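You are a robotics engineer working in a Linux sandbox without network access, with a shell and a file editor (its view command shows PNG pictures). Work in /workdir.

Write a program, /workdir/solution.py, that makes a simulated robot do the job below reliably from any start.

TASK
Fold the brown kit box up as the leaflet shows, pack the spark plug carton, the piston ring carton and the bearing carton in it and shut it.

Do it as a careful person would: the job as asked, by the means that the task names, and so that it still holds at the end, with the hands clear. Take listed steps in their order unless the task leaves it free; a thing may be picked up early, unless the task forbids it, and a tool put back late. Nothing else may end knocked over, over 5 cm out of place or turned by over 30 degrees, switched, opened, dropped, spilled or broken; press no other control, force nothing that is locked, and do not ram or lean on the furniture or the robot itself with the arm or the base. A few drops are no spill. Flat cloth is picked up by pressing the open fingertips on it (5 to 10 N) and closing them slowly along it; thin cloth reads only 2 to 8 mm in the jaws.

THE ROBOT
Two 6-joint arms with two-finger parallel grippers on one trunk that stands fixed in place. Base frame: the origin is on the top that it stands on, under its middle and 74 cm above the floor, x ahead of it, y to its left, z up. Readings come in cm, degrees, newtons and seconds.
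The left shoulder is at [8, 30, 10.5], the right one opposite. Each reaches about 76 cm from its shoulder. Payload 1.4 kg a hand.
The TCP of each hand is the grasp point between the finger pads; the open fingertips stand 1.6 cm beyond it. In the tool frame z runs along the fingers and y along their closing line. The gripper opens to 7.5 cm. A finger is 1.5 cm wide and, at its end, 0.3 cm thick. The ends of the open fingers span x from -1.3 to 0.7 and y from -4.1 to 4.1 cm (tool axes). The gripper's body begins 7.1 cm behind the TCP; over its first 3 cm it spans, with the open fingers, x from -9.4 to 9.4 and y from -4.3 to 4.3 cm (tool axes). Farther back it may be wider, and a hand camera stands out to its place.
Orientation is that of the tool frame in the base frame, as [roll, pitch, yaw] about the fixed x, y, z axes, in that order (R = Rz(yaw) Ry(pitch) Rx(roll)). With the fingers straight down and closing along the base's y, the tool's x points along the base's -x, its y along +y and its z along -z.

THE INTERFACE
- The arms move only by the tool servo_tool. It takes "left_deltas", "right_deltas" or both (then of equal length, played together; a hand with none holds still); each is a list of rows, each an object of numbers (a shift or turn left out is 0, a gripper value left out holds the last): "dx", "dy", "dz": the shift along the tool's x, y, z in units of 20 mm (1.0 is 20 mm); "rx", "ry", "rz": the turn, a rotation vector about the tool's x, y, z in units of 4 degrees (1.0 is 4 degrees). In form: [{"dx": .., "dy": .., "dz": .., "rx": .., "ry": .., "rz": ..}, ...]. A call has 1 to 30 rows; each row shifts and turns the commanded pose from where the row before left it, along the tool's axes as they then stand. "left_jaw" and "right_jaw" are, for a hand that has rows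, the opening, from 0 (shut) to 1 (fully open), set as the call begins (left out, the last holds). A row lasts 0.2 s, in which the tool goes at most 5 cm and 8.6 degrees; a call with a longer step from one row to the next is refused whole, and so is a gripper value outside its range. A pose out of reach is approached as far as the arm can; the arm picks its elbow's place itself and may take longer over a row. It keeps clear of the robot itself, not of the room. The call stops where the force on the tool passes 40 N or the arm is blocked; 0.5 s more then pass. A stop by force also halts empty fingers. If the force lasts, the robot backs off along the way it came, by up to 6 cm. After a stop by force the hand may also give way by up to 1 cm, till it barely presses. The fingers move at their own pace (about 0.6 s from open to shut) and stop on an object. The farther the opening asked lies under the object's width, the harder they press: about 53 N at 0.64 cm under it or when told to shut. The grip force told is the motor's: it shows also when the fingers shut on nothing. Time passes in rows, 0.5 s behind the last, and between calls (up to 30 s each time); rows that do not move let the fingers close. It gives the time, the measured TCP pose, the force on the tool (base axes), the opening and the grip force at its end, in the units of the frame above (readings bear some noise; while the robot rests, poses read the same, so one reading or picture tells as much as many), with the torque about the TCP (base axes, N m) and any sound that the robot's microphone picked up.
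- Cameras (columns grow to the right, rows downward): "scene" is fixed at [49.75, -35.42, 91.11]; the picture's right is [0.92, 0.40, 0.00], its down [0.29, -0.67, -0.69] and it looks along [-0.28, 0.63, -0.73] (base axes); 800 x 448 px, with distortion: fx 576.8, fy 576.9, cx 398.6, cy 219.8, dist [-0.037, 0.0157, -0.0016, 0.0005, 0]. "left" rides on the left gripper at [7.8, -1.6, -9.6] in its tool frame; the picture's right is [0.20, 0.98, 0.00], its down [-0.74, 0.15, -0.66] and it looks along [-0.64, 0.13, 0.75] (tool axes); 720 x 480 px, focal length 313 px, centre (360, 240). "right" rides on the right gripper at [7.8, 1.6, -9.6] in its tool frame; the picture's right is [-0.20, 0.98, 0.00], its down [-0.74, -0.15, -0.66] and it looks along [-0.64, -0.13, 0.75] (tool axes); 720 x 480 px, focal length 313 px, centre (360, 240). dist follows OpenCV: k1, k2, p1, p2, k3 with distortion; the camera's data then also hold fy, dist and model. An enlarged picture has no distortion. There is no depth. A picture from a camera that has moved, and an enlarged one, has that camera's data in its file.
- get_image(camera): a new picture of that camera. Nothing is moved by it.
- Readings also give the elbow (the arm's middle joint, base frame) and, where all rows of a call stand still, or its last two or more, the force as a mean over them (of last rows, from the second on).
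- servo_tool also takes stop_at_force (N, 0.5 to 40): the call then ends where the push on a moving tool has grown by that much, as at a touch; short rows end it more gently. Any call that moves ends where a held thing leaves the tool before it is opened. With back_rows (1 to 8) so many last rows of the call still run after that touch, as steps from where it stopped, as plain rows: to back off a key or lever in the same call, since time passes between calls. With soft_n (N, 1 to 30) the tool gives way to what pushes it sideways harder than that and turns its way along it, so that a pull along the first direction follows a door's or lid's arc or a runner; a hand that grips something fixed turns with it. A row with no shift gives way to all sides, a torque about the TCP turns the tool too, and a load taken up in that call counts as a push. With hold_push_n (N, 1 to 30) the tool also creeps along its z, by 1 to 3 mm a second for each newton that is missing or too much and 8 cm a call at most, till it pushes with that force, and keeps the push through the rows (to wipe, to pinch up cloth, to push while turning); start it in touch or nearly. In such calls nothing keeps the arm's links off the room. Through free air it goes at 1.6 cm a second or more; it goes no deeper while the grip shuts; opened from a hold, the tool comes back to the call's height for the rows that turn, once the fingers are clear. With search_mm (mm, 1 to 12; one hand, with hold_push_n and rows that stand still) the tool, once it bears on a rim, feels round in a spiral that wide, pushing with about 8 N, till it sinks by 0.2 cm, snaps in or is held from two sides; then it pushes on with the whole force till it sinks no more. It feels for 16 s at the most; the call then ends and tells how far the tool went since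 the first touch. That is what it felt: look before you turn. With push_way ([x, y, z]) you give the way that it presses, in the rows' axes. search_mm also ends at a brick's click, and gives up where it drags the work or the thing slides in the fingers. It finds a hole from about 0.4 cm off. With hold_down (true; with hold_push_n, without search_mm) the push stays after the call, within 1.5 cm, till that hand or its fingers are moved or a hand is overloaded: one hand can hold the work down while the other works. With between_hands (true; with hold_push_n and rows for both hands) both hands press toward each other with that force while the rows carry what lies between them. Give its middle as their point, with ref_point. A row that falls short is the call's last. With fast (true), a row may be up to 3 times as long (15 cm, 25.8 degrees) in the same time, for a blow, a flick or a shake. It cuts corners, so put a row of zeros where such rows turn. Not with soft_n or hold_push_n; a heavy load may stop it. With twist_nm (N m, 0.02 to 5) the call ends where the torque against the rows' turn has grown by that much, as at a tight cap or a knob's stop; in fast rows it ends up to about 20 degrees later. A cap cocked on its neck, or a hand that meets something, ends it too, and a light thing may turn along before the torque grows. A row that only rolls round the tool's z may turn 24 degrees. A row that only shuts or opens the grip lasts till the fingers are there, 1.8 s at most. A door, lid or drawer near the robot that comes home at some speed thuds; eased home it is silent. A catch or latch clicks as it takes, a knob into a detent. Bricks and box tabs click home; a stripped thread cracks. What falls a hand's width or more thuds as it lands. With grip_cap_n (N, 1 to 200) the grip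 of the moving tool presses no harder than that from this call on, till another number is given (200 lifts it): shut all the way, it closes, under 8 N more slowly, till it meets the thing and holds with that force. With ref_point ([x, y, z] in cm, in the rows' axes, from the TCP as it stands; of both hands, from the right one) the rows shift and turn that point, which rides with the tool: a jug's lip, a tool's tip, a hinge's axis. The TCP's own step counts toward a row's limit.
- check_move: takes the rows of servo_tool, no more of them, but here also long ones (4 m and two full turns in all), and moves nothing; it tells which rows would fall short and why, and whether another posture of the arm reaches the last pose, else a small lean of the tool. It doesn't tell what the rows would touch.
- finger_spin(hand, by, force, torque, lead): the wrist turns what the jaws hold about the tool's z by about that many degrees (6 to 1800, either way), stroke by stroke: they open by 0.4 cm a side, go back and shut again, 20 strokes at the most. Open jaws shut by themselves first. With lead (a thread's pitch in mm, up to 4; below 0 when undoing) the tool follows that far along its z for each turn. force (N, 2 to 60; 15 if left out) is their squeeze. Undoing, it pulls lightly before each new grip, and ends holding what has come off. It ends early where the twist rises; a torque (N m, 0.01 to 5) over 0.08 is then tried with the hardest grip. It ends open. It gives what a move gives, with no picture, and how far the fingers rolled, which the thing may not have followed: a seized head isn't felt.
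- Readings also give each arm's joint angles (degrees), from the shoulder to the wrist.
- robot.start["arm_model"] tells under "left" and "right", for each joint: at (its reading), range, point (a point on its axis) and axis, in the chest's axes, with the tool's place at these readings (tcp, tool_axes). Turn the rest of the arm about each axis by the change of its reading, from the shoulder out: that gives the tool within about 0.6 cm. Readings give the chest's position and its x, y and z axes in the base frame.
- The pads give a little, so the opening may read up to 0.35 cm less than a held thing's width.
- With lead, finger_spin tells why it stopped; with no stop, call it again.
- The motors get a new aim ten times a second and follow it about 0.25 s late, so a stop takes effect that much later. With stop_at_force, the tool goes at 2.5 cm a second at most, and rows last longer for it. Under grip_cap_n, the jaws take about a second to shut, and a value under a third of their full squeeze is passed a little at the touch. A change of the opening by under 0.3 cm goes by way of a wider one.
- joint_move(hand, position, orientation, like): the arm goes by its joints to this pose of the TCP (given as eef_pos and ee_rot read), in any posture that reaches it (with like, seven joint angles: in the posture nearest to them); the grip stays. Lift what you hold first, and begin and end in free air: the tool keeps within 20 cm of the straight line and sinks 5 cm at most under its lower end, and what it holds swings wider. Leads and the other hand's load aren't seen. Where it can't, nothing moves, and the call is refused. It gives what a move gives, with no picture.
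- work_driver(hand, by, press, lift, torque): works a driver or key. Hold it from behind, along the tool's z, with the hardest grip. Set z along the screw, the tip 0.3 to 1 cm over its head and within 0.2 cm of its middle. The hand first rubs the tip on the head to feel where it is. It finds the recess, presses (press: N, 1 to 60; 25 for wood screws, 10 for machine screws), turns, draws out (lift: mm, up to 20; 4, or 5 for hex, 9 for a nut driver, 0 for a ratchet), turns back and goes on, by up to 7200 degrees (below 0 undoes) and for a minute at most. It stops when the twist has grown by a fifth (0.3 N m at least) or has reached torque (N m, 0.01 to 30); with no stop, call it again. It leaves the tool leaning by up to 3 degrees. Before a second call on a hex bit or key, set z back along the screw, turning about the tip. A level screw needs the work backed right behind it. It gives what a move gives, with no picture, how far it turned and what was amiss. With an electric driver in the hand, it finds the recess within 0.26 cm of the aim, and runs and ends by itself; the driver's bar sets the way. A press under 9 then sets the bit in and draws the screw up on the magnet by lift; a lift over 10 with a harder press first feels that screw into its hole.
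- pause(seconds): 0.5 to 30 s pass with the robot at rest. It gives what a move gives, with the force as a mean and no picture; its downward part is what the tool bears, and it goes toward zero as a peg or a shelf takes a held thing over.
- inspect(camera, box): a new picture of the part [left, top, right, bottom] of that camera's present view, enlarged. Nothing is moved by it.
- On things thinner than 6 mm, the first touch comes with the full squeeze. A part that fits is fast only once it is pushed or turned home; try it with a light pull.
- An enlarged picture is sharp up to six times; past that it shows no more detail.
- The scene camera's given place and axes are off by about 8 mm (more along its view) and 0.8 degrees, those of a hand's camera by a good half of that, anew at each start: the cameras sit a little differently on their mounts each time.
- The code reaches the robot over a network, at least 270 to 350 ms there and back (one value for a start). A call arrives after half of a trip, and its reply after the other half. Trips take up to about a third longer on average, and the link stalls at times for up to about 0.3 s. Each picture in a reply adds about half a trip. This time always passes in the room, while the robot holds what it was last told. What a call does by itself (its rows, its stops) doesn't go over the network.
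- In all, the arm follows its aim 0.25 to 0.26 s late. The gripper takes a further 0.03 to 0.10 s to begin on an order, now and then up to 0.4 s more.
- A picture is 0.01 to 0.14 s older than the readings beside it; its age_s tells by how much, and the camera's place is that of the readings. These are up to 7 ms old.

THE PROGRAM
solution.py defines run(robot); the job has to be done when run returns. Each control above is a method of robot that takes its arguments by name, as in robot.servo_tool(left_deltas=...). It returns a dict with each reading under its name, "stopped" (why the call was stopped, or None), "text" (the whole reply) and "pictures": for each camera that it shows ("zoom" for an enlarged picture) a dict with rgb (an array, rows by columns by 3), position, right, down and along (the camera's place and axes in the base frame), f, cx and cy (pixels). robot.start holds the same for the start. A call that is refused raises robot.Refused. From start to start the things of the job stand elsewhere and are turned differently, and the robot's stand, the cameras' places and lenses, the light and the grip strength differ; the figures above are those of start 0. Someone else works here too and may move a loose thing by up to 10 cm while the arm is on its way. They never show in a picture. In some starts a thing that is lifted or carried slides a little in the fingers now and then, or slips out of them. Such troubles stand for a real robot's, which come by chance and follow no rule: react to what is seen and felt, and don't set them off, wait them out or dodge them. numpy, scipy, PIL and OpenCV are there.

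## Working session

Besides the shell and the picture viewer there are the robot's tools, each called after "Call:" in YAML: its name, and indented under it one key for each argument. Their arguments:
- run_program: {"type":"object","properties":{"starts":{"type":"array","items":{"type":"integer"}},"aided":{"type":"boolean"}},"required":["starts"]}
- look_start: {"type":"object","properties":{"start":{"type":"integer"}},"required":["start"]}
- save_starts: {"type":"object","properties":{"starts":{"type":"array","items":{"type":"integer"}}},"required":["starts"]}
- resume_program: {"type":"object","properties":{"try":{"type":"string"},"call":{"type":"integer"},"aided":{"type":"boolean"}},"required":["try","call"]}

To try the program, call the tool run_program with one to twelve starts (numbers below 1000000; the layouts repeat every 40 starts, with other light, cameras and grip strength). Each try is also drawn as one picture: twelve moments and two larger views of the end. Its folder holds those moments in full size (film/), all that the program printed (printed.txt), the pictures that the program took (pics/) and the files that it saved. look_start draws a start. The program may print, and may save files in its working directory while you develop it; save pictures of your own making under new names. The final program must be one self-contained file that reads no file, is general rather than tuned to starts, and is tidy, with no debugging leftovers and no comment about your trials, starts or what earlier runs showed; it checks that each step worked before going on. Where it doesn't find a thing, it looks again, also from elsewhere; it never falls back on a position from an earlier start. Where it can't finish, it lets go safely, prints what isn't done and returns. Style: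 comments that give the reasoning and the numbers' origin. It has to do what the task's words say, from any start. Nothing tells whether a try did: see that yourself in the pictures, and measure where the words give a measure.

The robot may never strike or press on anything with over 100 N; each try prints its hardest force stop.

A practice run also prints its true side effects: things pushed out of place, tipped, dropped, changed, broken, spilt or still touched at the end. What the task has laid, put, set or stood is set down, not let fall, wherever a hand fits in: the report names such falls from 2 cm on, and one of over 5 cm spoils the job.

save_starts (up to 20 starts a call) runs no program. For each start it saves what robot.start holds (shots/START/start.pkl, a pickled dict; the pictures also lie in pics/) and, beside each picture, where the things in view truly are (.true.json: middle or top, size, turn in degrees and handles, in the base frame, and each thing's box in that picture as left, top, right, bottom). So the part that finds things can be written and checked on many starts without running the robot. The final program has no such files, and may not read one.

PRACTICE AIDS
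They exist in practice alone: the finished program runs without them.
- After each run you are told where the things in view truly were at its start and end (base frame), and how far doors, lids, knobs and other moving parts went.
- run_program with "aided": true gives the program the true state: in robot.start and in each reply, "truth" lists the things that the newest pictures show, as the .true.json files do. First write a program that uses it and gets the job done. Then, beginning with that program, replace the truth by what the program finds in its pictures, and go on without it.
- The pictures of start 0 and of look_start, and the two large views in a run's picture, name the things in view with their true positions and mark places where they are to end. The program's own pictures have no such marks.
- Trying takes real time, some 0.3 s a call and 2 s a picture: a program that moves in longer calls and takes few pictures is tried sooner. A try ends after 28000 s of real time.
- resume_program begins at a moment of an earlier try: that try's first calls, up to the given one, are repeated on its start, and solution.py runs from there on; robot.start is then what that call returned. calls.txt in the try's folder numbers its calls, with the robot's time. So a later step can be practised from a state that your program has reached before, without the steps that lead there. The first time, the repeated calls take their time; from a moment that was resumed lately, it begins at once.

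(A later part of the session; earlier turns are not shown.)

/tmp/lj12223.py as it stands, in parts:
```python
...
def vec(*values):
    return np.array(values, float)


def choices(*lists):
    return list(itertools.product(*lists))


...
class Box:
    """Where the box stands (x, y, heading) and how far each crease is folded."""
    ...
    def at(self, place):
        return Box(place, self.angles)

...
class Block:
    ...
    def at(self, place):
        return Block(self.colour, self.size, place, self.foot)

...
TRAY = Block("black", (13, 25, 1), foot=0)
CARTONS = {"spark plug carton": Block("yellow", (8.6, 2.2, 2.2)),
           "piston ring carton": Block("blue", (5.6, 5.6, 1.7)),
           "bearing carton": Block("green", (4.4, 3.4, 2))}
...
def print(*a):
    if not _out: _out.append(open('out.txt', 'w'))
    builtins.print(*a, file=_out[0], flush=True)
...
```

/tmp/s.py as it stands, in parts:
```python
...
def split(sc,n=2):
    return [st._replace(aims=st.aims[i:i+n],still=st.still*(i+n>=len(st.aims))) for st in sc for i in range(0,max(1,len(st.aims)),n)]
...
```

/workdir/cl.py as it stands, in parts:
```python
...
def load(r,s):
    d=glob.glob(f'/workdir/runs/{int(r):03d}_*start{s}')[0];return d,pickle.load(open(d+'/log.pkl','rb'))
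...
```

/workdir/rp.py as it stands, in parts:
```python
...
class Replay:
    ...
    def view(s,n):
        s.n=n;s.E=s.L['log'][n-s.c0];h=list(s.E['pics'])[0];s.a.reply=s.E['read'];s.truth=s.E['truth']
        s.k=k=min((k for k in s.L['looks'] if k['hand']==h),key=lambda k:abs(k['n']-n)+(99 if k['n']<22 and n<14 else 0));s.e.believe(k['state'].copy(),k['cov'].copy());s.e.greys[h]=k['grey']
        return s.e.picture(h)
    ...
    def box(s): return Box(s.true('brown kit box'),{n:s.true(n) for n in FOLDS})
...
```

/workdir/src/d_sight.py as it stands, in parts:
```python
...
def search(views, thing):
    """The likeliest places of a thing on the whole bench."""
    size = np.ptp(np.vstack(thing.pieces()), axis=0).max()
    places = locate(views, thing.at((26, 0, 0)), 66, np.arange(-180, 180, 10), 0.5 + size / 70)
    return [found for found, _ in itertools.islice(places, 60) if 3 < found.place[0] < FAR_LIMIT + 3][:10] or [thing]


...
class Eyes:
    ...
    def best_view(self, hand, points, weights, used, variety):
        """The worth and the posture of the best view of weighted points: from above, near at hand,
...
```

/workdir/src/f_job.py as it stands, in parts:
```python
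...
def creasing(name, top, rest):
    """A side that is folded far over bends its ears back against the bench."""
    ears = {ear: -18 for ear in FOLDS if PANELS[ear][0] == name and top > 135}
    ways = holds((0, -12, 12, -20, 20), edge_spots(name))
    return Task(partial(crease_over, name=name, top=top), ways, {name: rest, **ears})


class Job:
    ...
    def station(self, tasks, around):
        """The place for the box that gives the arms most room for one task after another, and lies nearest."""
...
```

View /workdir/runs/055_start0/film.png

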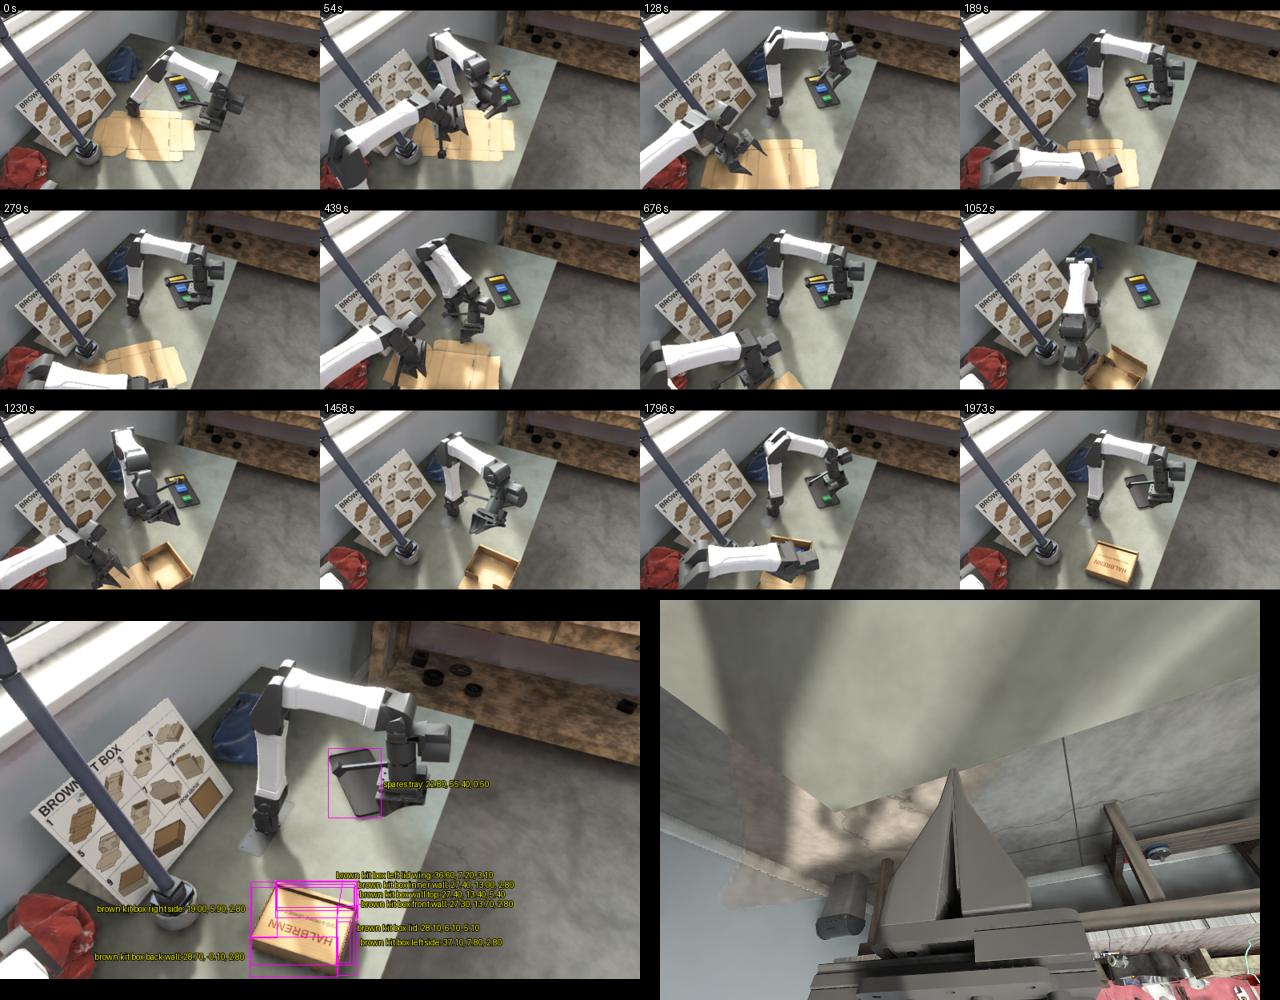

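```bash
cd /workdir
python3 cl.py 55:0:683:694 55:9:681:692 55:19:717:728; ./olq 55:7:700; ./olq 55:24:700
```

```text
55:0:683:694
  684 l [-0.07,-5.23,8.8] z [-0.01,0.87,-0.5] o 0.0 F [-2,-0,1] q [4,-8,139,29,31,17]
  685 l [0.08,-5.31,5.04] z [0,0.86,-0.52] o 0.0 F [-2,-2,14] q [4,-3,144,20,32,17]
  686 r [-0.52,30.1,9.25] z [-0.35,-0.69,-0.63] o 0.0 F [-0,2,0] q [-15,2,121,56,40,-4]
  687 r [-0.47,28.57,1.37] z [-0.34,-0.7,-0.63] o 0.0 F [0,1,1] q [-12,9,133,33,40,0]
  688 r [-0.17,7.79,17.38] z [-0.32,-0.81,-0.49] o 0.0 F [2,1,-1] q [27,-10,126,18,50,60]
  689 r [-0.45,26.8,6.66] z [-0.34,-0.83,-0.44] o 0.0 F [1,-2,3] q [-14,8,129,43,27,0]
  690 r [-0.42,23.5,1.87] z [-0.34,-0.83,-0.44] o 0.0 F [-2,2,-1] q [-7,11,141,14,28,15]
  691 r [-0.32,0.61,12.59] z [-0.34,-0.83,-0.44] o 0.0 F [3,1,1] q [39,-0,132,-8,59,69]
  692 l [0.09,-11.06,7.23] z [0,0.87,-0.5] o 0.0 F [3,2,0] q [-11,0,135,51,30,-12]
  693 l [0.04,-11.09,7.24] z [0,0.87,-0.5] o 0.0 F [-0,1,-0] q [-11,0,135,51,30,-12]
  693 r [-0.36,-1.24,10.38] z [-0.34,-0.67,-0.67] o 0.0 F [1,2,0] q [47,6,117,15,73,62]
  694 l [[1.94,-12.25,8.55],[-2.07,-12.27,8.59]] z [-0.01,0.71,-0.7] o 4.01 F [-2,-1,2] q [3,-22,133,57,45,-79]
55:9:681:692
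  683 l [0.01,-5.33,5.09] z [-0,0.85,-0.52] o 0.0 F [0,-2,15] q [2,1,140,21,33,24]
  684 r [-0.64,30.2,9.08] z [-0.34,-0.69,-0.64] o 0.0 F [-1,0,1] q [-11,5,117,50,40,-10]
  685 r [-0.51,28.8,1.32] z [-0.34,-0.69,-0.63] o 0.0 F [0,1,2] q [-9,11,130,27,40,-6]
  686 l [0.01,-5.28,5.07] z [-0,0.85,-0.52] o 0.0 F [-1,-1,15] q [2,1,140,21,33,24]
  686 r [-0.45,8.02,17.66] z [-0.33,-0.81,-0.49] o 0.0 F [2,0,-1] q [28,-8,122,13,49,51]
  687 l [0.03,-5.26,5.04] z [-0,0.85,-0.52] o 0.0 F [-0,-2,15] q [2,1,140,20,33,24]
  687 r [-0.83,27,6.76] z [-0.34,-0.83,-0.45] o 0.0 F [1,-3,-0] q [-10,11,125,36,27,-5]
  688 l [0.01,-5.29,5.02] z [-0,0.85,-0.52] o 0.0 F [-1,-2,14] q [2,1,140,20,33,24]
  688 r [-0.91,24.38,1.62] z [-0.36,-0.81,-0.46] o 0.0 F [0,5,-1] q [-5,14,137,9,29,8]
  689 l [-0.01,-5.34,5.01] z [-0,0.85,-0.52] o 0.0 F [-0,0,15] q [2,1,140,21,33,24]
  689 r [-0.54,0.65,12.39] z [-0.34,-0.82,-0.46] o 0.0 F [-0,1,1] q [41,2,128,-11,58,61]
  690 l [-0.03,-10.86,7.46] z [0.01,0.87,-0.5] o 0.0 F [2,2,-1] q [-11,3,132,50,30,-2]
  690 r [-0.52,0.64,12.37] z [-0.33,-0.82,-0.46] o 0.0 F [0,0,2] q [41,2,128,-11,58,61]
  691 r [-0.36,-0.74,9.8] z [-0.32,-0.65,-0.69] o 0.0 F [-0,-0,2] q [48,8,114,12,72,53]
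  692 l [[1.81,-12.4,8.84],[-2.19,-12.4,8.86]] z [-0,0.71,-0.7] o 4.0 F [-1,-0,0] q [1,-18,130,58,46,-73]
55:19:717:728
  718 l [-0.15,-5.15,8.86] z [-0,0.86,-0.51] o 0.0 F [1,0,2] q [4,-5,137,28,33,24]
  719 l [0.1,-5.35,4.91] z [0,0.85,-0.53] o 0.0 F [1,-2,14] q [5,-0,142,19,34,23]
  720 r [-0.49,29.86,8.91] z [-0.34,-0.7,-0.63] o 0.0 F [1,-1,0] q [-13,4,119,52,41,-7]
  721 r [-0.43,28.25,1.37] z [-0.34,-0.7,-0.63] o 0.0 F [1,0,2] q [-10,10,132,28,41,-2]
  722 r [-0.09,7.69,17.49] z [-0.32,-0.81,-0.49] o 0.0 F [1,0,-1] q [29,-10,125,14,50,56]
  723 r [-0.34,26.78,6.7] z [-0.34,-0.83,-0.44] o 0.0 F [2,-2,0] q [-12,10,128,40,28,-3]
  724 l [0.07,-5.36,4.87] z [0,0.85,-0.53] o 0.0 F [1,-1,14] q [5,-0,142,19,34,23]
  724 r [-0.82,24.18,1.7] z [-0.36,-0.81,-0.46] o 0.0 F [-0,7,-1] q [-6,13,138,12,30,10]
  725 l [0.05,-5.47,4.83] z [0,0.85,-0.53] o 0.0 F [-0,-1,13] q [4,-0,142,20,34,23]
  725 r [-0.3,0.73,12.26] z [-0.33,-0.82,-0.46] o 0.0 F [2,2,1] q [41,1,131,-10,59,65]
  726 l [0.01,-10.88,7.28] z [0,0.86,-0.5] o 0.0 F [2,2,-0] q [-9,1,134,47,30,-2]
  726 r [-0.25,0.66,12.15] z [-0.33,-0.82,-0.46] o 0.0 F [1,1,1] q [41,1,131,-10,60,66]
  727 r [-0.11,-0.78,9.81] z [-0.33,-0.65,-0.69] o 0.0 F [1,2,0] q [48,6,117,12,74,58]
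  728 l [[1.8,-12.33,8.9],[-2.2,-12.34,8.91]] z [-0,0.71,-0.71] o 4.0 F [0,-0,1] q [4,-19,131,57,46,-73]
  728 r [-0.11,-0.8,9.84] z [-0.33,-0.65,-0.69] o 0.0 F [1,1,-1] q [48,6,117,12,74,58]
[55:7:700] 700 blue [22.7,-11.6,68] d[-0,0.2,-2.2]; == 7 pack the bearing carton call 700 clock 1750; 702 green [37.2,-31.9,-93]; 704 [25.9,-11,-378.9] wt=78(84); 709 green [36.8,-31.9,-94.5] d[-0.6,-0.3,-1.7]; 725 green [29,-13.3,68.1] d[-0.2,-0.1,-4.1]; == 8 shut the lid call 725 clock 1804; 725 MB [30,-12,-12]; 735 [30.9,-12.4,-372.1] wt=78(84) ls=86(91); 735 > shut_lid  L 1 -20 1 0 2.6; 749 glance [30.6,-12.5,-372.1] fw=95(90) iw=99(92) bw=93(90) lid=58(61) lf=86(57) WRONG; 765 [30.8,-12,-371.9] wt=81(87) iw=98(92) bw=87(88) lid=96(95) lf=88(85); == 9 put the tray back call 765 clock 1941; 767 black [29.1,-31.6,-93]; 773 [31.9,-0.3,-372.5] wt=80(87) iw=98(92); 773 MT [23.1,-26.8,-173]; 782 black [22.8,-26.9,-170]
[55:24:700] 701 yellow NONE; 703 yellow [26.6,-4.6,-24.9]; == 6 pack the piston ring carton call 703 clock 1794; 705 blue [28.8,-30.3,90]; 707 [25.5,-8.5,-24.5] d[-0.3,0.5,0.5]; 711 blue [28.8,-30.3,91.5]; 727 blue [21.8,-7.8,61] d[-0,0.5,-3]; == 7 pack the bearing carton call 727 clock 1839; 729 green [37.2,-29.9,-90]; 731 [26.1,-7.7,-24.5] d[0.4,1.1,0.5] fw=81(90) lbe=97(92) WRONG; 736 green [36.9,-30.3,-88.5]; 751 green [28.5,-11.3,63.5]; == 8 shut the lid call 751 clock 1886; 751 MB [28,-8,-4]; 761 [28.9,-9,-5]; 761 > shut_lid  L 1 -20 1 0 2.6; 775 GLANCE fails; 789 l- [29.6,-16.5,-2.9] d[0.1,-0.5,2.1] wt=83(91) iw=99(88) bw=40(45) lid=22(20) lf=64(75) rbe=89(95); 789 MB [30,-10,-4]; 801 [31.5,-9.6,-6.4] wt=82(91) iw=99(88) lf=66(74); 801 > shut_lid  L 1 -20 1 0 2.6; 812 glance [31.4,-10.7,-7] d[-0.4,1.8,2] wt=82(92) iw=99(88) bw=79(91) lid=56(40) lf=66(74) WRONG; 828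 [32.1,-17.8,-6.2] wt=83(92) iw=97(88) bw=43(88) lid=21(19) lf=83(78) WRONG; 828 MB [32,-10,-4]; 831 GLANCE fails; Backing off: the box is no longer where it was; !832 ['left hand OOR row 5 (row 5: joint 4 at its end (1 is at the shoulder); short by 0.8 cm and 0.0 degrees)']; !833 ['left hand OOR row 1 (row 1: joint 4 at its end (1 is at the shoulder); short by 0.5 cm and 1.0 degrees)']; 840 r- r- [32.5,-18.1,-7] d[0.5,-0.1,0] bw=90(44) WRONG; 849 [31.5,-9.5,-2.7]; 849 > shut_lid  L 1 -20 1 0 2.6; 860 glance [31.7,-10.9,-3.6] d[-0.5,1.7,1.4] bw=79(91) lid=57(39) lf=77(78) WRONG; 887 l- l- l- l- l- l- [31.1,-8.4,-4.5] d[-1.9,10,0.5] bw=89(44) lid=88(19) lf=88(80) WRONG; 887 MB [32,-10,-4]; 899 [31,-9.9,-3.2]; 899 > shut_lid  L 1 -20 1 0 2.6; 910 GLANCE fails; !916 ['row 22 L: blocked*']; 927 l- [32.1,-15.8,-4.1] bw=47(83) lid=23(23) lf=83(81) WRONG; 927 MB [32,-10,-4]; 929 GLANCE fails; Backing off: the box is no longer where it was; !930 ['left hand OOR row 2 (row 2: joint 4 at its end (1 is at the shoulder); short by 0.8 cm and 1.0 degrees)']; 935 l- [32.1,-15.4,-3.1] d[-0,0.6,1.9] bw=84(47) WRONG; 946 [32.1,-9.6,-3.6]; 946 > shut_lid  L 1 -20 1 0 2.6; 957 glance [32,-10.9,-4.3] d[-0.4,1.7,1.7] bw=80(91) lid=54(40) lf=79(81) WRONG; 969 [31.5,-14.2,-8.5] d[-1.2,2.1,0.5] bw=61(50) lid=91(50) lf=83(82) rlw=74(6) WRONG; TROUBLE the lid does not stay shut
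```

```bash
cd /workdir; cat > tr.py <<'E'
from cl import *
# tr.py RUN:START:lo:hi names : true angles over time
short = lambda n: ''.join(w[0] for w in n.split()) if n != 'lid' else n
for a in sys.argv[2:]:
    r,s,lo,hi=a.split(':');d,L=load(r,s);last={};o=[]
    for n,e in enumerate(L['log'],L['call']):
        c={short(k):t['now'] for k,t in e['truth'].items() if 'now' in t and short(k) in sys.argv[1].split(',') and abs(t['now']-last.get(short(k),999))>.45}
        if c and int(lo)<=n<=int(hi): last.update(c);o.append(f'{n}:'+','.join(f'{k}={v}' for k,v in c.items()))
    print(a,*o)
E
python3 tr.py llw,rlw,ls,rs,lbe,rbe 55:24:700:970 55:0:640:712 55:7:700:780 55:9:650:800 55:19:680:830; ./olq 55:24:430:690; python3 rp.py 55:24:775:812:860 55:0:695 55:7:749 55:24:969
```

```text
55:24:700:970 700:lbe=92.0,llw=91.4,ls=91.4,rbe=94.7,rlw=81.7 702:rs=89.8 780:rlw=80.2 782:rlw=79.5 784:lbe=93.0,rs=89.3 817:rlw=78.9 844:rs=91.5 864:rlw=78.3 865:rlw=75.2 867:rbe=95.7,rs=90.9 893:rs=91.5 907:rlw=74.7 910:rbe=95.2 911:rlw=74.0 914:rlw=71.5,rs=90.8 915:rlw=65.8,rs=89.3 916:rlw=52.6 917:rlw=74.0 919:rbe=95.8 940:rs=91.5 955:rlw=73.5 956:rlw=73.0 957:rbe=95.2 958:rlw=72.4 959:rlw=71.9 960:rlw=67.5,rs=90.2 961:rlw=63.3 962:lbe=95.0,rbe=95.9 963:rlw=5.7 964:llw=90.9,lbe=89.3,rs=89.5
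55:0:640:712 640:ls=91.4,lbe=94.6,rs=91.4,rbe=94.0,llw=93.2 643:rlw=91.7 701:rbe=90.4 708:lbe=90.2
55:7:700:780 700:ls=91.4,lbe=91.2,rs=89.6,rbe=93.3 703:rlw=92.9 726:llw=91.8 758:lbe=89.8 761:rbe=89.5
55:9:650:800 650:ls=88.8,rs=91.4,lbe=93.3,rbe=91.1 659:rlw=91.6 678:llw=92.7
55:19:680:830 680:ls=91.4,lbe=94.9,rs=91.4,rbe=85.5,llw=92.7 681:rlw=91.8 769:rs=90.9
[55:24:430:690] !437 ['heard: click, click']; 448 [29.7,-2.5,-355.8] fw=90(90) wt=121(81) iw=50(98) rfe=97(90) WRONG; == 4 fold the lid's wings and flap call 448 clock 1165; 448 > pu rlw L 1 0 0 2.6; 460 [28.7,-2.8,5.1]; 460 > pu rlw L 1 0 -0.5 3.3; 472 [27.7,-3,6.5] rlw=32(28); 472 MB [28,-8,28]; 483 [28.6,-7.7,27.6] d[0.1,0.8,0.7]; 483 > co rlw L 1 -20 0 3.5; 496 [28.9,-8.1,28.2] rlw=63(64); 496 MB [32,-8,36]; 507 [32.6,-7.7,35.8]; 507 > co rlw L 1 -12 0 2.8; 519 [32.6,-8.1,36.1] rlw=92(93); 519 MB [32,-8,20]; 530 [33,-6.9,20.3]; 530 > pu llw L -1 0 0 3.8; 543 [33,-6.8,19.7] llw=23(24); 543 MB [30,-10,-12]; 554 [31.3,-9.5,-10.9]; 554 > co llw L -1 12 0 3.4; 568 [32.5,-9.8,-9.9] llw=63(63); 568 MB [24,-8,-28]; 579 [24.4,-8,-28]; 579 > co llw R 1 -20 -0.5 0.8; 591 [24.9,-8.3,-28.7] llw=90(92); 591 MB [24,-8,-28]; 602 [24.9,-8.8,-27.8]; 602 > pu lf L 1 0 0 3.6; 614 [25.6,-9.3,-25.6] lf=19(19); 614 MB [24,-8,-28]; 624 [25,-7.9,-26.7]; 624 > pu lf L 1 0 0 4.0; 636 [25.5,-8.8,-25.1] lf=33(33); 636 > co lf L 1 0 3 2.8; 651 [25.4,-9,-25] lf=62(64); == 5 pack the spark plug carton call 651 clock 1700; 653 yellow [21,-30.4,-88.5]; 655 [26,-8,-24.3] d[0.4,1,0.7]; 660 yellow [20.7,-31,-88.5] d[0.2,-0.7,1.5]; 670 GLANCE fails; 678 yellow [20.8,-30.4,-88.5]; 680 [25.5,-8.5,-24.9] d[-0.1,0.5,0.1]; 685 yellow [20.6,-31.1,-88.5] d[0.1,-0.8,0.5]
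```

View /workdir/v/a.png

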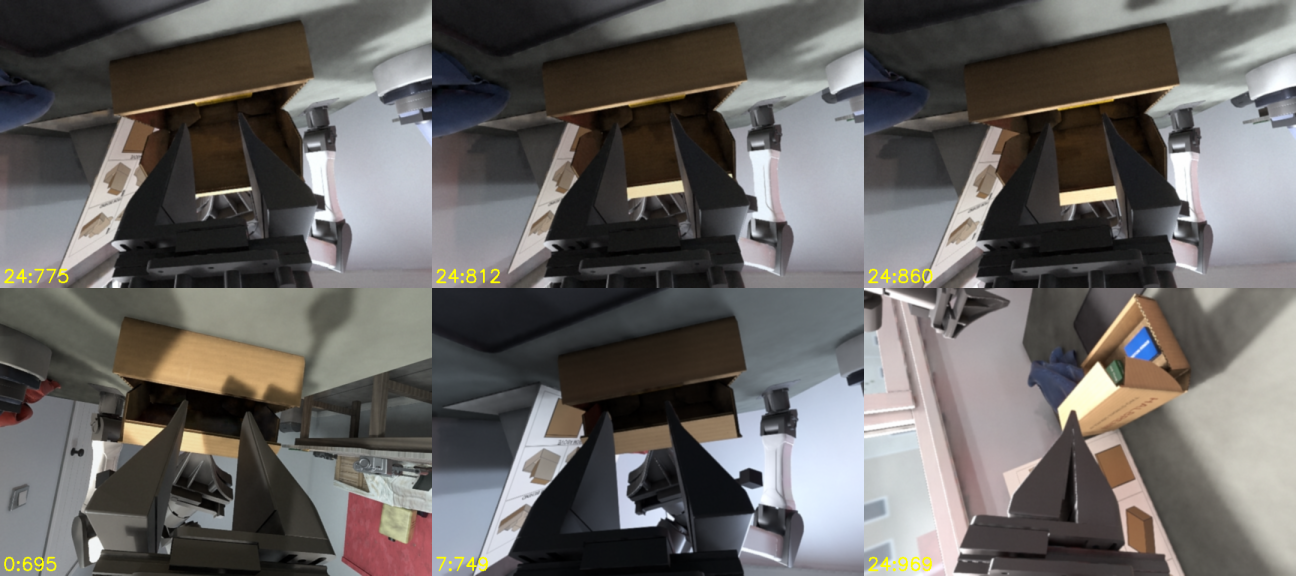

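```bash
cd /workdir; python3 tr.py rlw 55:24:519:700; python3 tr.py rbe 55:19:300:700; ./olq 55:19:0:640; ./olq 55:9:0:600; ./olq 55:7:0:700;./olq 55:24:0:430
```

```text
55:24:519:700 519:rlw=93.0 610:rlw=87.5 611:rlw=86.5 632:rlw=83.6 633:rlw=81.7
55:19:300:700 300:rbe=-24.7 328:rbe=160.2 330:rbe=92.7 480:rbe=92.1 657:rbe=85.5
[55:19:0:640] == 0 find the things and make call 0 clock 0; 12 search [26.2,-1.1,-166.4]; 24 [25.3,-0.6,-163.7]; 26 yellow [25.6,29.4,-170]; 28 blue [24,37.8,-260] d[-0.1,0.8,0]; 30 green [22.4,46,10] d[-0.2,0.7,0]; 32 black [23.5,37.1,-170] d[-0.5,-0.3,0]; 32 MB [22,-2,-156]; 42 [22.6,-2.1,-157.9]; 58 [22.4,-2.1,-158.1]; errors [0.1,0.6,-0.2,-0.2,-0.5,-0.3,-0.1,0.2,0,0.1,-0.9,0,-0.1,0.4,-0.4,0.2,0,0] [-0.1,0.4,0.2,0.4,-1.4,-2.5,0.1,-0.2,-0.2,-0,-1.1,-0,0,-0.3,-0.6,-0,-0.2,-0.2]; == 1 raise the sides call 58 clock 161; 58 > pu ls L 1 0 0 4.0; 70 [22.4,-2.1,-158.1] ls=23(21); 70 > co ls L 1 -20 3 2.8; 83 [22.4,-3,-158.5] ls=63(64); 83 > co ls L 1 -20 0 4.1; 95 [21.9,-3.2,-158.6] ls=89(90) lfe=-22(-23) lbe=-22(-23); 95 > pu iw R 1 0 0 2.5; 110 [22.4,-4.7,-157.7] iw=9(8); 110 > pu iw R 1 0 -1.8 2.7; 122 [23,-6.3,-157.3] iw=16(17); 122 > pu iw R 1 10 1.8 2.1; 134 [23.3,-7.1,-156.7] iw=28(27); 134 MB [26,-6,-172]; 145 [26,-6.7,-167.9]; 145 > pu rs L -1 0 -3 2.5; !152 ['row 2 L: force 40 N']; 155 [26,-6.4,-167.4] rs=-3(1); 155 > pu rs L -1 10 0 2.7; !163 ['row 11 L: force 40 N']; 166 [25.9,-6.5,-167.8] rs=24(22); 166 MB [26,-2,148]; 177 [25.4,-2.1,-211.7]; 177 > co rs L -1 20 -3 2.6; !185 ['row 3 L: force 40 N']; 188 [25.5,-2,-211.5] rs=22(22); 188 MB [26,-2,100]; 198 [25.9,-2.8,-259.9]; 198 > co rs L 1 -12 0 2.6; !204 ['row 3 L: force 40 N']; 207 [25.8,-2.8,-259.9] rs=23(22); 207 > co rs L 1 -12 -3 2.6; 220 [26,-3.4,-259.9] d[-0.3,0.7,1.1] rs=67(61);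 220 MB [26,-14,100]; 230 [26.1,-14.1,-259.8]; 230 MB [26,-18,100]; 240 [26,-18.6,-259.6]; 240 > co rs R 1 -20 0 1.7; 253 [26.3,-18.9,-260.2] rs=88(90) rfe=-24(-24) rbe=-25(-25); == 2 fold the ears in call 253 clock 696; 253 > set_wall ls R -1 0 0 4.4; 263 [26.3,-19.1,-259.8] ls=80(81); 263 MB [28,-16,148]; 273 [28.6,-16.4,-212.1]; 273 > wipe_ear lbe R 1 35 3.0; 287 [28.6,-16.1,-211.9] ls=75(75) lbe=96(96); 287 MB [28,-16,156]; 297 [28.3,-16.8,-204.4]; 297 > set_wall rs R 1 0 0 4.4; 307 [28.1,-16.8,-204.8] rs=80(81); 307 MB [28,-2,-172]; 317 [28.4,-1.8,-172.9]; 317 > wipe_ear rbe R 1 20 3.8; 334 [28.4,-1.7,-172.5] rs=79(80) rbe=92(93); 334 > wipe_ear lfe L -1 20 3.7; 348 [28.2,-1.8,-172.7] ls=75(75) lfe=94(95); 348 MB [30,-2,-180]; 359 [30.4,-1.6,-179.6]; 359 > wipe_ear rfe L -1 20 3.7; 375 [30.2,-1.5,-179.6] rs=82(82) rfe=95(93); == 3 roll the front wall over and lock it call 375 clock 1002; 375 > lead_front  L 1 -10 3.0; 396 [30.4,-1.5,-179.5] fw=46(46) wt=-2(-0) iw=21(20); 396 MB [30,0,172]; 406 [30,0.9,-187.5]; 406 > crease_top  L 1 -20 2 3.0; 424 [30,0.6,-187.7] fw=34(34) wt=59(56) iw=51(20); 424 > set_wall ls R -1 35 0 5.0; 434 [29.5,0.8,-188.2] iw=52(20) ls=90(90); 434 > set_wall rs L -1 0 0 3.3; 445 [29.9,0.8,-188] wt=64(56) iw=56(20) rs=91(91); 445 > roll_front  L 1 -10 3.7; !458 ['heard: click, click']; 469 [29.9,0.6,-188.4] fw=90(90) wt=98(85) iw=86(94) lfe=96(90); == 4 fold the lid's wings and flap call 469 clock 1283; 469 > pu llw R -1 0 0 3.3; 481 [28.9,1,-189.6] llw=21(22) lfe=96(90); 481 MB [30,8,148]; 492 [30.4,7.7,-211.6] d[0.2,-0.5,0.4]; 492 > co llw R -1 20 0 3.9; 506 [31,8.6,-211.5] llw=63(64); 506 > co llw R -1 12 0.5 2.9; 518 [30.4,8.9,-211.2] llw=92(93); 518 MB [32,8,156]; 528 [32.9,7.6,-203.7]; 528 > pu rlw R 1 0 0 4.4; 540 [33.1,7.4,-203] rlw=21(22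); 540 MB [34,10,-180]; 550 [35.3,9,-180.6]; 550 > co rlw R 1 0 0 2.8; 564 [36,8.7,-181] rlw=61(62); 564 MB [24,10,-164]; 575 [24.5,10.2,-164.2]; 575 MB [24,10,-164]; 585 [23.8,9.8,-164]; 585 > co rlw L -1 20 0.5 0.7; 597 [24.5,10.1,-163.9] rlw=96(92); 597 > pu lf R -1 0 -3 2.6; 610 [24.5,10.2,-164.7] lf=16(18); 610 > pu lf R -1 10 0 4.6; 624 [24.2,10.4,-164.5] lf=29(31); 624 > co lf R -1 0 0 4.5; 637 [24.2,10.7,-164.4]; == 5 pack the spark plug carton call 637 clock 1768; 639 yellow [25.4,29.4,-168.5]
[55:9:0:600] == 0 find the things and make call 0 clock 0; 12 search [19.3,-5.3,60]; 24 [19.6,-5.3,58.3] d[-0.6,0.1,0.3]; 26 yellow [34.9,19.2,-91.5]; 28 blue [27.1,19,-271.5]; 30 green [18.7,19.4,-88.5]; 32 black [26.6,19.4,-90]; 32 MT [29.5,31,-90]; 41 black [29.2,30.6,-88.5]; 43 [19.6,-5.3,58.2] d[-0.6,0.1,0.2]; 43 MB [22,0,60]; 51 [21.6,-1.1,61.8] d[-0.6,0.2,-0.2]; 68 [21.6,-1.1,61.6] d[-0.6,0.2,-0.4]; errors [0.2,0.2,0.1,0.5,-0.1,-3.2,-0.2,0,0.1,-0.1,-0.7,0,-0,-0.1,-0.1,-0,0.1,0.2] [-0.4,0.8,0.4,1.4,-0.7,1.8,0.2,-0,-0.1,-0.3,-1,-0,0.1,0,0.4,-0.1,0.1,0.1]; == 1 raise the sides call 68 clock 184; 68 > pu rs L 1 -10 0 4.0; 81 [21.4,-1.4,61] rs=18(18); 81 > pu rs L 1 -10 0 3.9; 93 [21.6,-1.2,61.2] rs=30(30); 93 > co rs L 1 0 0 4.1; 106 [21.3,-1.4,61.1] rs=63(64); 106 MB [24,-6,44]; 116 [24.6,-6.4,44.3]; 116 > co rs L 1 -20 0 4.0; 128 [24.2,-7,44.5] rs=90(88) rbe=-18(-19); 128 > pu iw R -1 0 0 3.7; 140 [23.7,-6.6,44.6] iw=17(12); 140 > pu iw R -1 0 -1.8 6.1; 152 [23.5,-6.5,44.5] iw=27(25); 152 > pu ls L -1 10 0 1.8; 165 [24.4,-4.9,45.7] ls=19(17); 165 MB [24,-2,76]; 175 [23.7,-1.1,76]; 175 > co ls R -1 0 0 2.7; 188 [23.6,0.5,76.6] ls=60(60); 188 MB [24,-2,132]; 199 [24.2,-2.4,132.1]; 199 > co ls R -1 20 3 2.0; 212 [23.9,-2.6,132.1] ls=88(89) lfe=-19(-21) lbe=-22(-21); == 2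 fold the ears in call 212 clock 557; 212 > set_wall ls R -1 0 0 3.6; 222 [24.2,-2.7,132.2] ls=81(81); 222 MB [26,0,148]; 233 [26.1,0.5,148.2]; 233 > wipe_ear lbe R 1 20 4.0; 247 [25.6,0.7,148.3] ls=76(76) lbe=98(94); 247 > set_wall rs L 1 20 0 3.3; 257 [25.5,1.3,149.1] rs=81(82); 257 MB [30,2,-180]; 267 [30.7,1.7,179.9] iw=30(25); 267 > wipe_ear rbe R 1 20 4.9; 282 [30.5,1.5,179.7] rs=78(78) rbe=91(92); 282 > wipe_ear lfe L -1 20 3.0; 298 [30.6,1.6,179.6] ls=74(75) lfe=94(95); 298 > wipe_ear rfe L -1 20 3.5; 312 [30.5,1.6,179.7] rs=81(79) rfe=90(92); == 3 roll the front wall over and lock it call 312 clock 803; 312 > lead_front  L 1 -10 3.7; 335 [30.5,1.5,179.9] fw=44(45) wt=4(2) iw=19(19); 335 > crease_top  L 1 -20 2 1.9; 352 [30.8,1.5,179.7] fw=34(34) wt=63(56) iw=8(15); 352 > set_wall ls L 1 -35 0 2.2; 362 [30.2,1.5,180.4] wt=63(56) iw=8(15) ls=89(90); 362 > set_wall rs L -1 0 0 3.2; 372 [30.8,1.5,180.8] wt=65(56) iw=8(15) rs=89(89); 372 MB [30,2,-180]; 382 [30,2.2,180.3] wt=66(56) iw=9(15); 382 > roll_front  L 1 -10 3.7; !395 ['heard: click, click']; 407 [29.8,2.1,179.6] fw=90(90) wt=64(82) iw=101(97) lfe=97(90); == 4 fold the lid's wings and flap call 407 clock 1060; 407 > pu llw R -1 -10 0 2.8; 422 [28.9,2.3,176.5] llw=18(19); 422 > pu llw R -1 0 0 2.7; 436 [28.3,2.4,175.1] llw=30(30) lfe=97(90); 436 MB [32,6,148]; 447 [32.5,6.4,148.6]; 447 > co llw R -1 20 0 3.2; 462 [32.1,6.2,149.3] llw=64(65); 462 > co llw R -1 12 0.5 1.9; 474 [32,6.3,149.9] llw=92(93); 474 > pu rlw R 1 10 0 2.6; 489 [32.4,6.5,151.9] rlw=22(22); 489 MB [34,10,-180]; 500 [35.7,8.9,179.2] lfe=96(90) rfe=95(90); 500 MB [34,10,-180]; 510 [33.4,10.8,180.5]; 510 > co rlw R 1 0 0 2.9; 524 [34.1,10.4,179.8] rlw=63(63) rfe=95(90); 524 MB [32,10,164]; 535 [33,9.7,165.9] d[0.1,-0.9,0.2] lfe=97(90) rfe=95(90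); 535 MB [24,10,-164]; 537 GLANCE fails; Backing off: the box is no longer where it was; 540 [33.1,10.5,165.7] lfe=97(90) rfe=95(90); 549 [24.9,9.8,195.5] fw=84(90) lfe=99(90); 549 > co rlw L -1 20 -0.5 0.8; 561 [25.5,9.6,195.7] lfe=98(90); 561 > pu lf R -1 0 -3 2.8; 574 [25.5,9.4,195.6] lf=19(19) lfe=98(90); 574 > co lf R -1 0 0 4.7; 588 [25.3,9.6,195.8] lf=63(63) lfe=98(90); == 5 pack the spark plug carton call 588 clock 1580; 590 yellow [37.4,30.7,-88.5]; 592 [25.5,9.7,195.4] lfe=97(90); 597 yellow [37.3,30.5,-90]
[55:7:0:700] == 0 find the things and make call 0 clock 0; 12 search [14.5,6.8,-96.3]; 25 [15.3,7,-94.8] d[-0.6,0.1,-0.8]; 27 yellow [21.9,-18.5,8.5] d[-0.7,0.2,1.5]; 29 blue [22.5,-26.9,-264.5] d[-1.1,-0.4,-1.5]; 30 green [23.6,-35.1,-173] d[-1,-0.3,0]; 32 black [23.1,-26.8,-173] d[-0.5,0.1,0]; 32 MT [29.5,-31,-90]; 41 black [28.8,-31.6,-94.5] d[-1.2,-0.2,-1.5]; 43 [15.3,7.1,-94.7] d[-0.6,0.2,-0.7]; 43 MB [16,6,-132]; 51 [13.1,2.4,-119.8] d[-0.8,0.1,-0.8]; 60 [16,5.3,-128.5]; 74 [15.6,5.4,-128.8] d[-0.8,0,0.2]; errors [0.4,0.8,0.6,0,0.9,1.5,-0.2,-0,0,0.2,-1.1,0,-0.1,0.1,0.2,0.1,0.2,0.1] [-0.5,0.7,0.1,2.6,-1,-1.6,0.2,0,-0.1,-0.2,-0.6,-0,0.7,-0,0.8,0,0.1,-0.2]; == 1 raise the sides call 74 clock 197; 74 > pu ls L 1 0 0 4.2; 86 [15.6,5.4,-129.1] ls=21(20); 86 > co ls L 1 0 0 4.3; 99 [15,4.9,-128.9] ls=60(61); 99 > co ls L 1 -20 -3 2.1; 111 [14.7,4.8,-129.1] ls=90(89) lfe=-23(-22) lbe=-22(-22); 111 MB [26,10,-180]; 121 [26.6,9.7,-180]; 121 > pu iw L 1 0 0 3.4; 133 [26.7,9.6,-178.8] iw=6(4); 133 > pu iw L 1 0 -1.8 3.2; 145 [27.1,8.8,-179] iw=15(16); 145 > pu iw L 1 0 1.8 3.0; 157 [27.1,8.5,-179]; 157 MB [28,10,172]; 167 [28.6,9.8,-187.1]; 167 > pu rs R 1 -10 3 3.1; 180 [28.7,9.4,-187] rs=23(22); 180 MB [26,6,100]; 190 [28.1,9,-193.8]; 200 [27.4,7.8,-208.2]; 210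 [25.4,5.7,-259.2]; 210 > co rs L 1 0 -3 3.2; 225 [25.8,4.9,-259.9] rs=62(62); 225 MB [26,4,52]; 236 [26.7,4.9,-308.2]; 236 > co rs L 1 -20 0 1.7; 249 [27,4.9,-307.9] rs=88(89) rfe=-21(-21) rbe=-20(-22); == 2 fold the ears in call 249 clock 625; 249 MB [26,4,52]; 259 [26.2,4,-307.7]; 259 > set_wall ls R 1 0 0 4.4; 270 [26.3,4,-307.9] ls=83(81); 270 MB [28,-2,-4]; 280 [28.6,-1.5,-363.7]; 280 > wipe_ear lbe L -1 20 4.3; 296 [28.3,-1.2,-363.4] ls=78(78) lbe=91(92); 296 > set_wall rs R -1 20 0 3.0; 306 [27.9,-1.1,-363.3] rs=81(81); 306 > wipe_ear rbe L -1 20 5.2; 322 [27.9,-1.5,-363.4] rs=79(79) rbe=94(94); 322 MB [30,-2,4]; 333 [30.8,-2.7,-356.1]; 333 > wipe_ear lfe R 1 20 4.1; 349 [30.6,-2.8,-356.4] ls=79(79); 349 > wipe_ear rfe R 1 20 2.4; 365 [30.7,-2.7,-356] rs=74(74); == 3 roll the front wall over and lock it call 365 clock 894; 365 > lead_front  R -1 10 4.1; 386 [30.5,-2.8,-356.2] fw=46(45) wt=-2(-0) iw=25(22); 386 > crease_top  R -1 20 -2 3.1; 404 [30.6,-2.6,-356.1] fw=35(34) wt=61(54) iw=13(20); 404 > set_wall rs L 1 -35 0 3.3; 414 [30.3,-2.5,-355.7] wt=60(54) iw=13(20) rs=89(90); 414 > set_wall ls R 1 0 0 3.4; 425 [30.6,-2.4,-355.9] wt=60(54) iw=13(20) ls=92(90); 425 > roll_front  R -1 10 3.7; !435 ['row 3 R: the held thing L the tool']; !436 ['row 2 R: the held thing L the tool']; !442 ['heard: click, click']; 454 [30.4,-2,-355.1] fw=90(90) wt=58(84) iw=102(96); == 4 fold the lid's wings and flap call 454 clock 1135; 454 > pu rlw L 1 0 -0.5 2.6; 470 [29.4,-2.3,-354] rlw=22(18) rfe=95(90); 470 MB [28,-8,28]; 480 [28.5,-7.2,-332.2] d[0,0.9,-0.4] fw=82(90); 480 > co rlw L 1 -20 0 3.1; 495 [29.7,-8.6,-331.8] fw=84(90) rlw=63(64); 495 > co rlw L 1 -12 -0.5 2.1; 507 [29.5,-8.8,-331.8] rlw=93(93); 507 MB [32,-8,20]; 518 [32.6,-6.5,-339.2]; 518 > pu llw L -1 0 0 3.6; 531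 [32.7,-7,-340] llw=21(23); 531 MB [30,-10,-12]; 542 [31.7,-9.1,-369.9]; 542 > co llw L -1 12 0 3.1; 558 [33,-9.4,-368.4] llw=62(63); 558 MB [24,-10,-20]; 569 [24.5,-10.2,-379.7]; 569 MB [24,-10,-20]; 579 [25.3,-10.5,-380.3]; 579 > co llw R 1 -20 0.5 0.8; 591 [25.6,-10.9,-380]; 591 > pu lf L 1 0 3 2.8; 604 [25.8,-11.1,-379.2] lf=24(25); 604 > co lf L 1 0 0 3.4; 619 [26,-11.2,-379.3] wt=77(84) lf=63(65); == 5 pack the spark plug carton call 619 clock 1604; 621 yellow [20.9,-30.8,87]; 623 [26,-11.2,-379.2] fw=84(90) wt=77(84); 627 yellow [20.5,-31.1,85.5] d[-0.6,-0.4,-1.7]; 647 yellow [27.2,-8,160.8]; == 6 pack the piston ring carton call 647 clock 1655; 649 blue [28.6,-31.6,87]; 651 [25.9,-11.1,-378.8] fw=83(90) wt=79(84); 656 blue [28.6,-31.4,85.5]; 666 GLANCE fails; 675 blue [28.8,-31.6,-4.5]; 677 [25.9,-11.4,-379] fw=84(90) wt=78(84); 682 blue [28.7,-31.6,-4.5] d[-0.5,-0.3,-0.7]; 700 blue [22.7,-11.6,68] d[-0,0.2,-2.2]; == 7 pack the bearing carton call 700 clock 1750
[55:24:0:430] == 0 find the things and make call 0 clock 0; 12 search [27.2,1.2,60]; 33 search [16,4.5,-115.1]; 45 l- r- l- r- [15.5,4.4,-114.5] d[-0.9,0.3,-0.5]; 47 yellow [18.1,-23.4,-100] d[-1.4,-0.3,0]; 49 blue [26.2,-24.6,-193] d[-1.1,-0.1,-3]; 51 green [34.6,-25.8,-101.5] d[-0.9,0.1,-1.5]; 53 black NONE; 55 black [26.4,-24.8,-100] d[-1.2,-0.3,0]; 55 MT [29.5,-31,-90]; 64 black [28.8,-30.3,-90] d[-1.5,-0.1,-1]; 66 [15.5,4.5,-114.3] d[-0.9,0.4,-0.3]; 66 MB [16,6,-132]; 74 [13.3,2.9,-123.7] d[-1,0,-0.7]; 83 [15.8,5.5,-129.9] d[-0.8,0.2,-0.9]; 98 [15.7,5.4,-130] d[-0.9,0.1,-1]; errors [0.6,0.7,0.7,0.1,1.4,1.2,-0.3,-0,0.1,0.2,-1.1,-0,0.5,-0.2,-0,-0.1,0.1,-0] [-0.6,0,0.2,3.9,-0,-0.3,0.3,0,0.1,0,0.1,0,0.2,0.1,-0.4,-0.1,0.3,0.2]; == 1 raise the sides call 98 clock 252; 98 > pu ls L 1 0 0 4.4; 110 [15.6,5.4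,-130.1] ls=21(19); 110 > co ls L 1 0 0 4.2; 125 [14.9,4.7,-129.8] ls=59(60); 125 > co ls L 1 -20 -3 2.2; 137 [14.7,4.3,-129.8] ls=90(89) lfe=-23(-22) lbe=-22(-22); 137 MB [28,12,-180]; 147 [28.6,11.5,-179.9]; 147 > pu iw L 1 0 0 3.9; 159 [28.6,11.6,-179.8] iw=16(14); 159 > pu iw L 1 0 -1.8 3.1; 171 [28.4,10.8,-179.5] iw=25(25); 171 > pu rs L -1 10 3 3.0; 183 [28.6,10.9,-179.6] rs=18(17); 183 > pu rs L -1 0 -3 1.8; 195 [28.9,10.9,-180] rs=29(28); 195 MB [26,6,100]; 205 [28.2,10,-186.8]; 215 [27.6,9.2,-193.7]; 225 [27.1,8.2,-200.8]; 236 [25.8,5.9,-259.5]; 236 > co rs L 1 0 -3 3.5; 250 [25.9,5.7,-259.7] rs=62(63); 250 MB [26,6,44]; 261 [26,6.6,-316.8] d[-0.6,-0.1,0.2]; 261 > co rs L 1 -20 0 2.0; 274 [25.7,6.1,-316.6] rs=93(89) rfe=-22(-21) rbe=-22(-22); == 2 fold the ears in call 274 clock 676; 274 MB [26,0,-12]; 284 [26.2,0.5,-370.9]; 284 > wipe_ear lbe L -1 20 4.0; 300 [26.2,0.4,-371.1] ls=79(78) lbe=92(93); 300 > set_wall rs R -1 20 0 5.0; 310 [25.8,0.6,-371] rs=78(81); 310 > wipe_ear rbe L -1 20 4.6; 324 [25.8,0.3,-371.3] rs=77(79) rbe=96(96); 324 MB [28,2,4]; 335 [28.6,1.8,-356.1]; 335 > wipe_ear lfe R 1 20 4.3; 350 [28.4,1.8,-356.5] ls=81(82) lfe=93(92); 350 > wipe_ear rfe R 1 20 4.1; 366 [28.4,1.8,-356.2] rs=74(76) rfe=91(95); == 3 roll the front wall over and lock it call 366 clock 914; 366 > lead_front  R -1 10 3.3; 387 [28.4,1.8,-356.2] fw=47(46) wt=-2(1) iw=21(19); 387 MB [30,-2,4]; 397 [30.3,-2.9,-355.7]; 397 > crease_top  R -1 20 -2 2.8; 414 [30.1,-2.6,-355.3] fw=26(29) wt=65(60) iw=14(12); 414 > set_wall rs R -1 35 0 2.9; 424 [29.5,-2.5,-356.1] rs=90(90); 424 > roll_front  R -1 10 3.7
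```

```bash
cd /workdir; cat > mem.py <<'E'
from rp import *
import resource,time
m=lambda:resource.getrusage(0).ru_maxrss//1024
print(m());t=time.time();R=Replay(55,0);print(m(),time.time()-t)
j=Job(R.a,R.e);K=R.L['kept'][170];j.box=Box(*K['box']);j.tray=TRAY.at(K['tray']);j.tray_hand=K['front'];t=time.time()
print(j.station([creasing('right side',155,89)],j.box.place),m(),time.time()-t);t=time.time()
V=[R.view(n) for n in R.ns[:6]];print(m());print(search(V,Box((0,0,0)))[0].place,m(),time.time()-t);print(search(V,CARTONS['bearing carton'])[0].place,m())
t=time.time();R.e.best_view('left',vec(*choices(range(12, 41, 4), range(-62, 63, 4), [0])),np.ones(256),None,.4);print(m(),time.time()-t,len(R.e.postures))
E
python3 mem.py
```

```text
80
1458 3.171717643737793
[ 24.  -8. 116.] 1458 43.65844440460205
1458
[ 21.3  22.4 110. ] 1458 0.793851375579834
[  27.1   49.5 -140. ] 1458
1458 0.8341221809387207 8260
```

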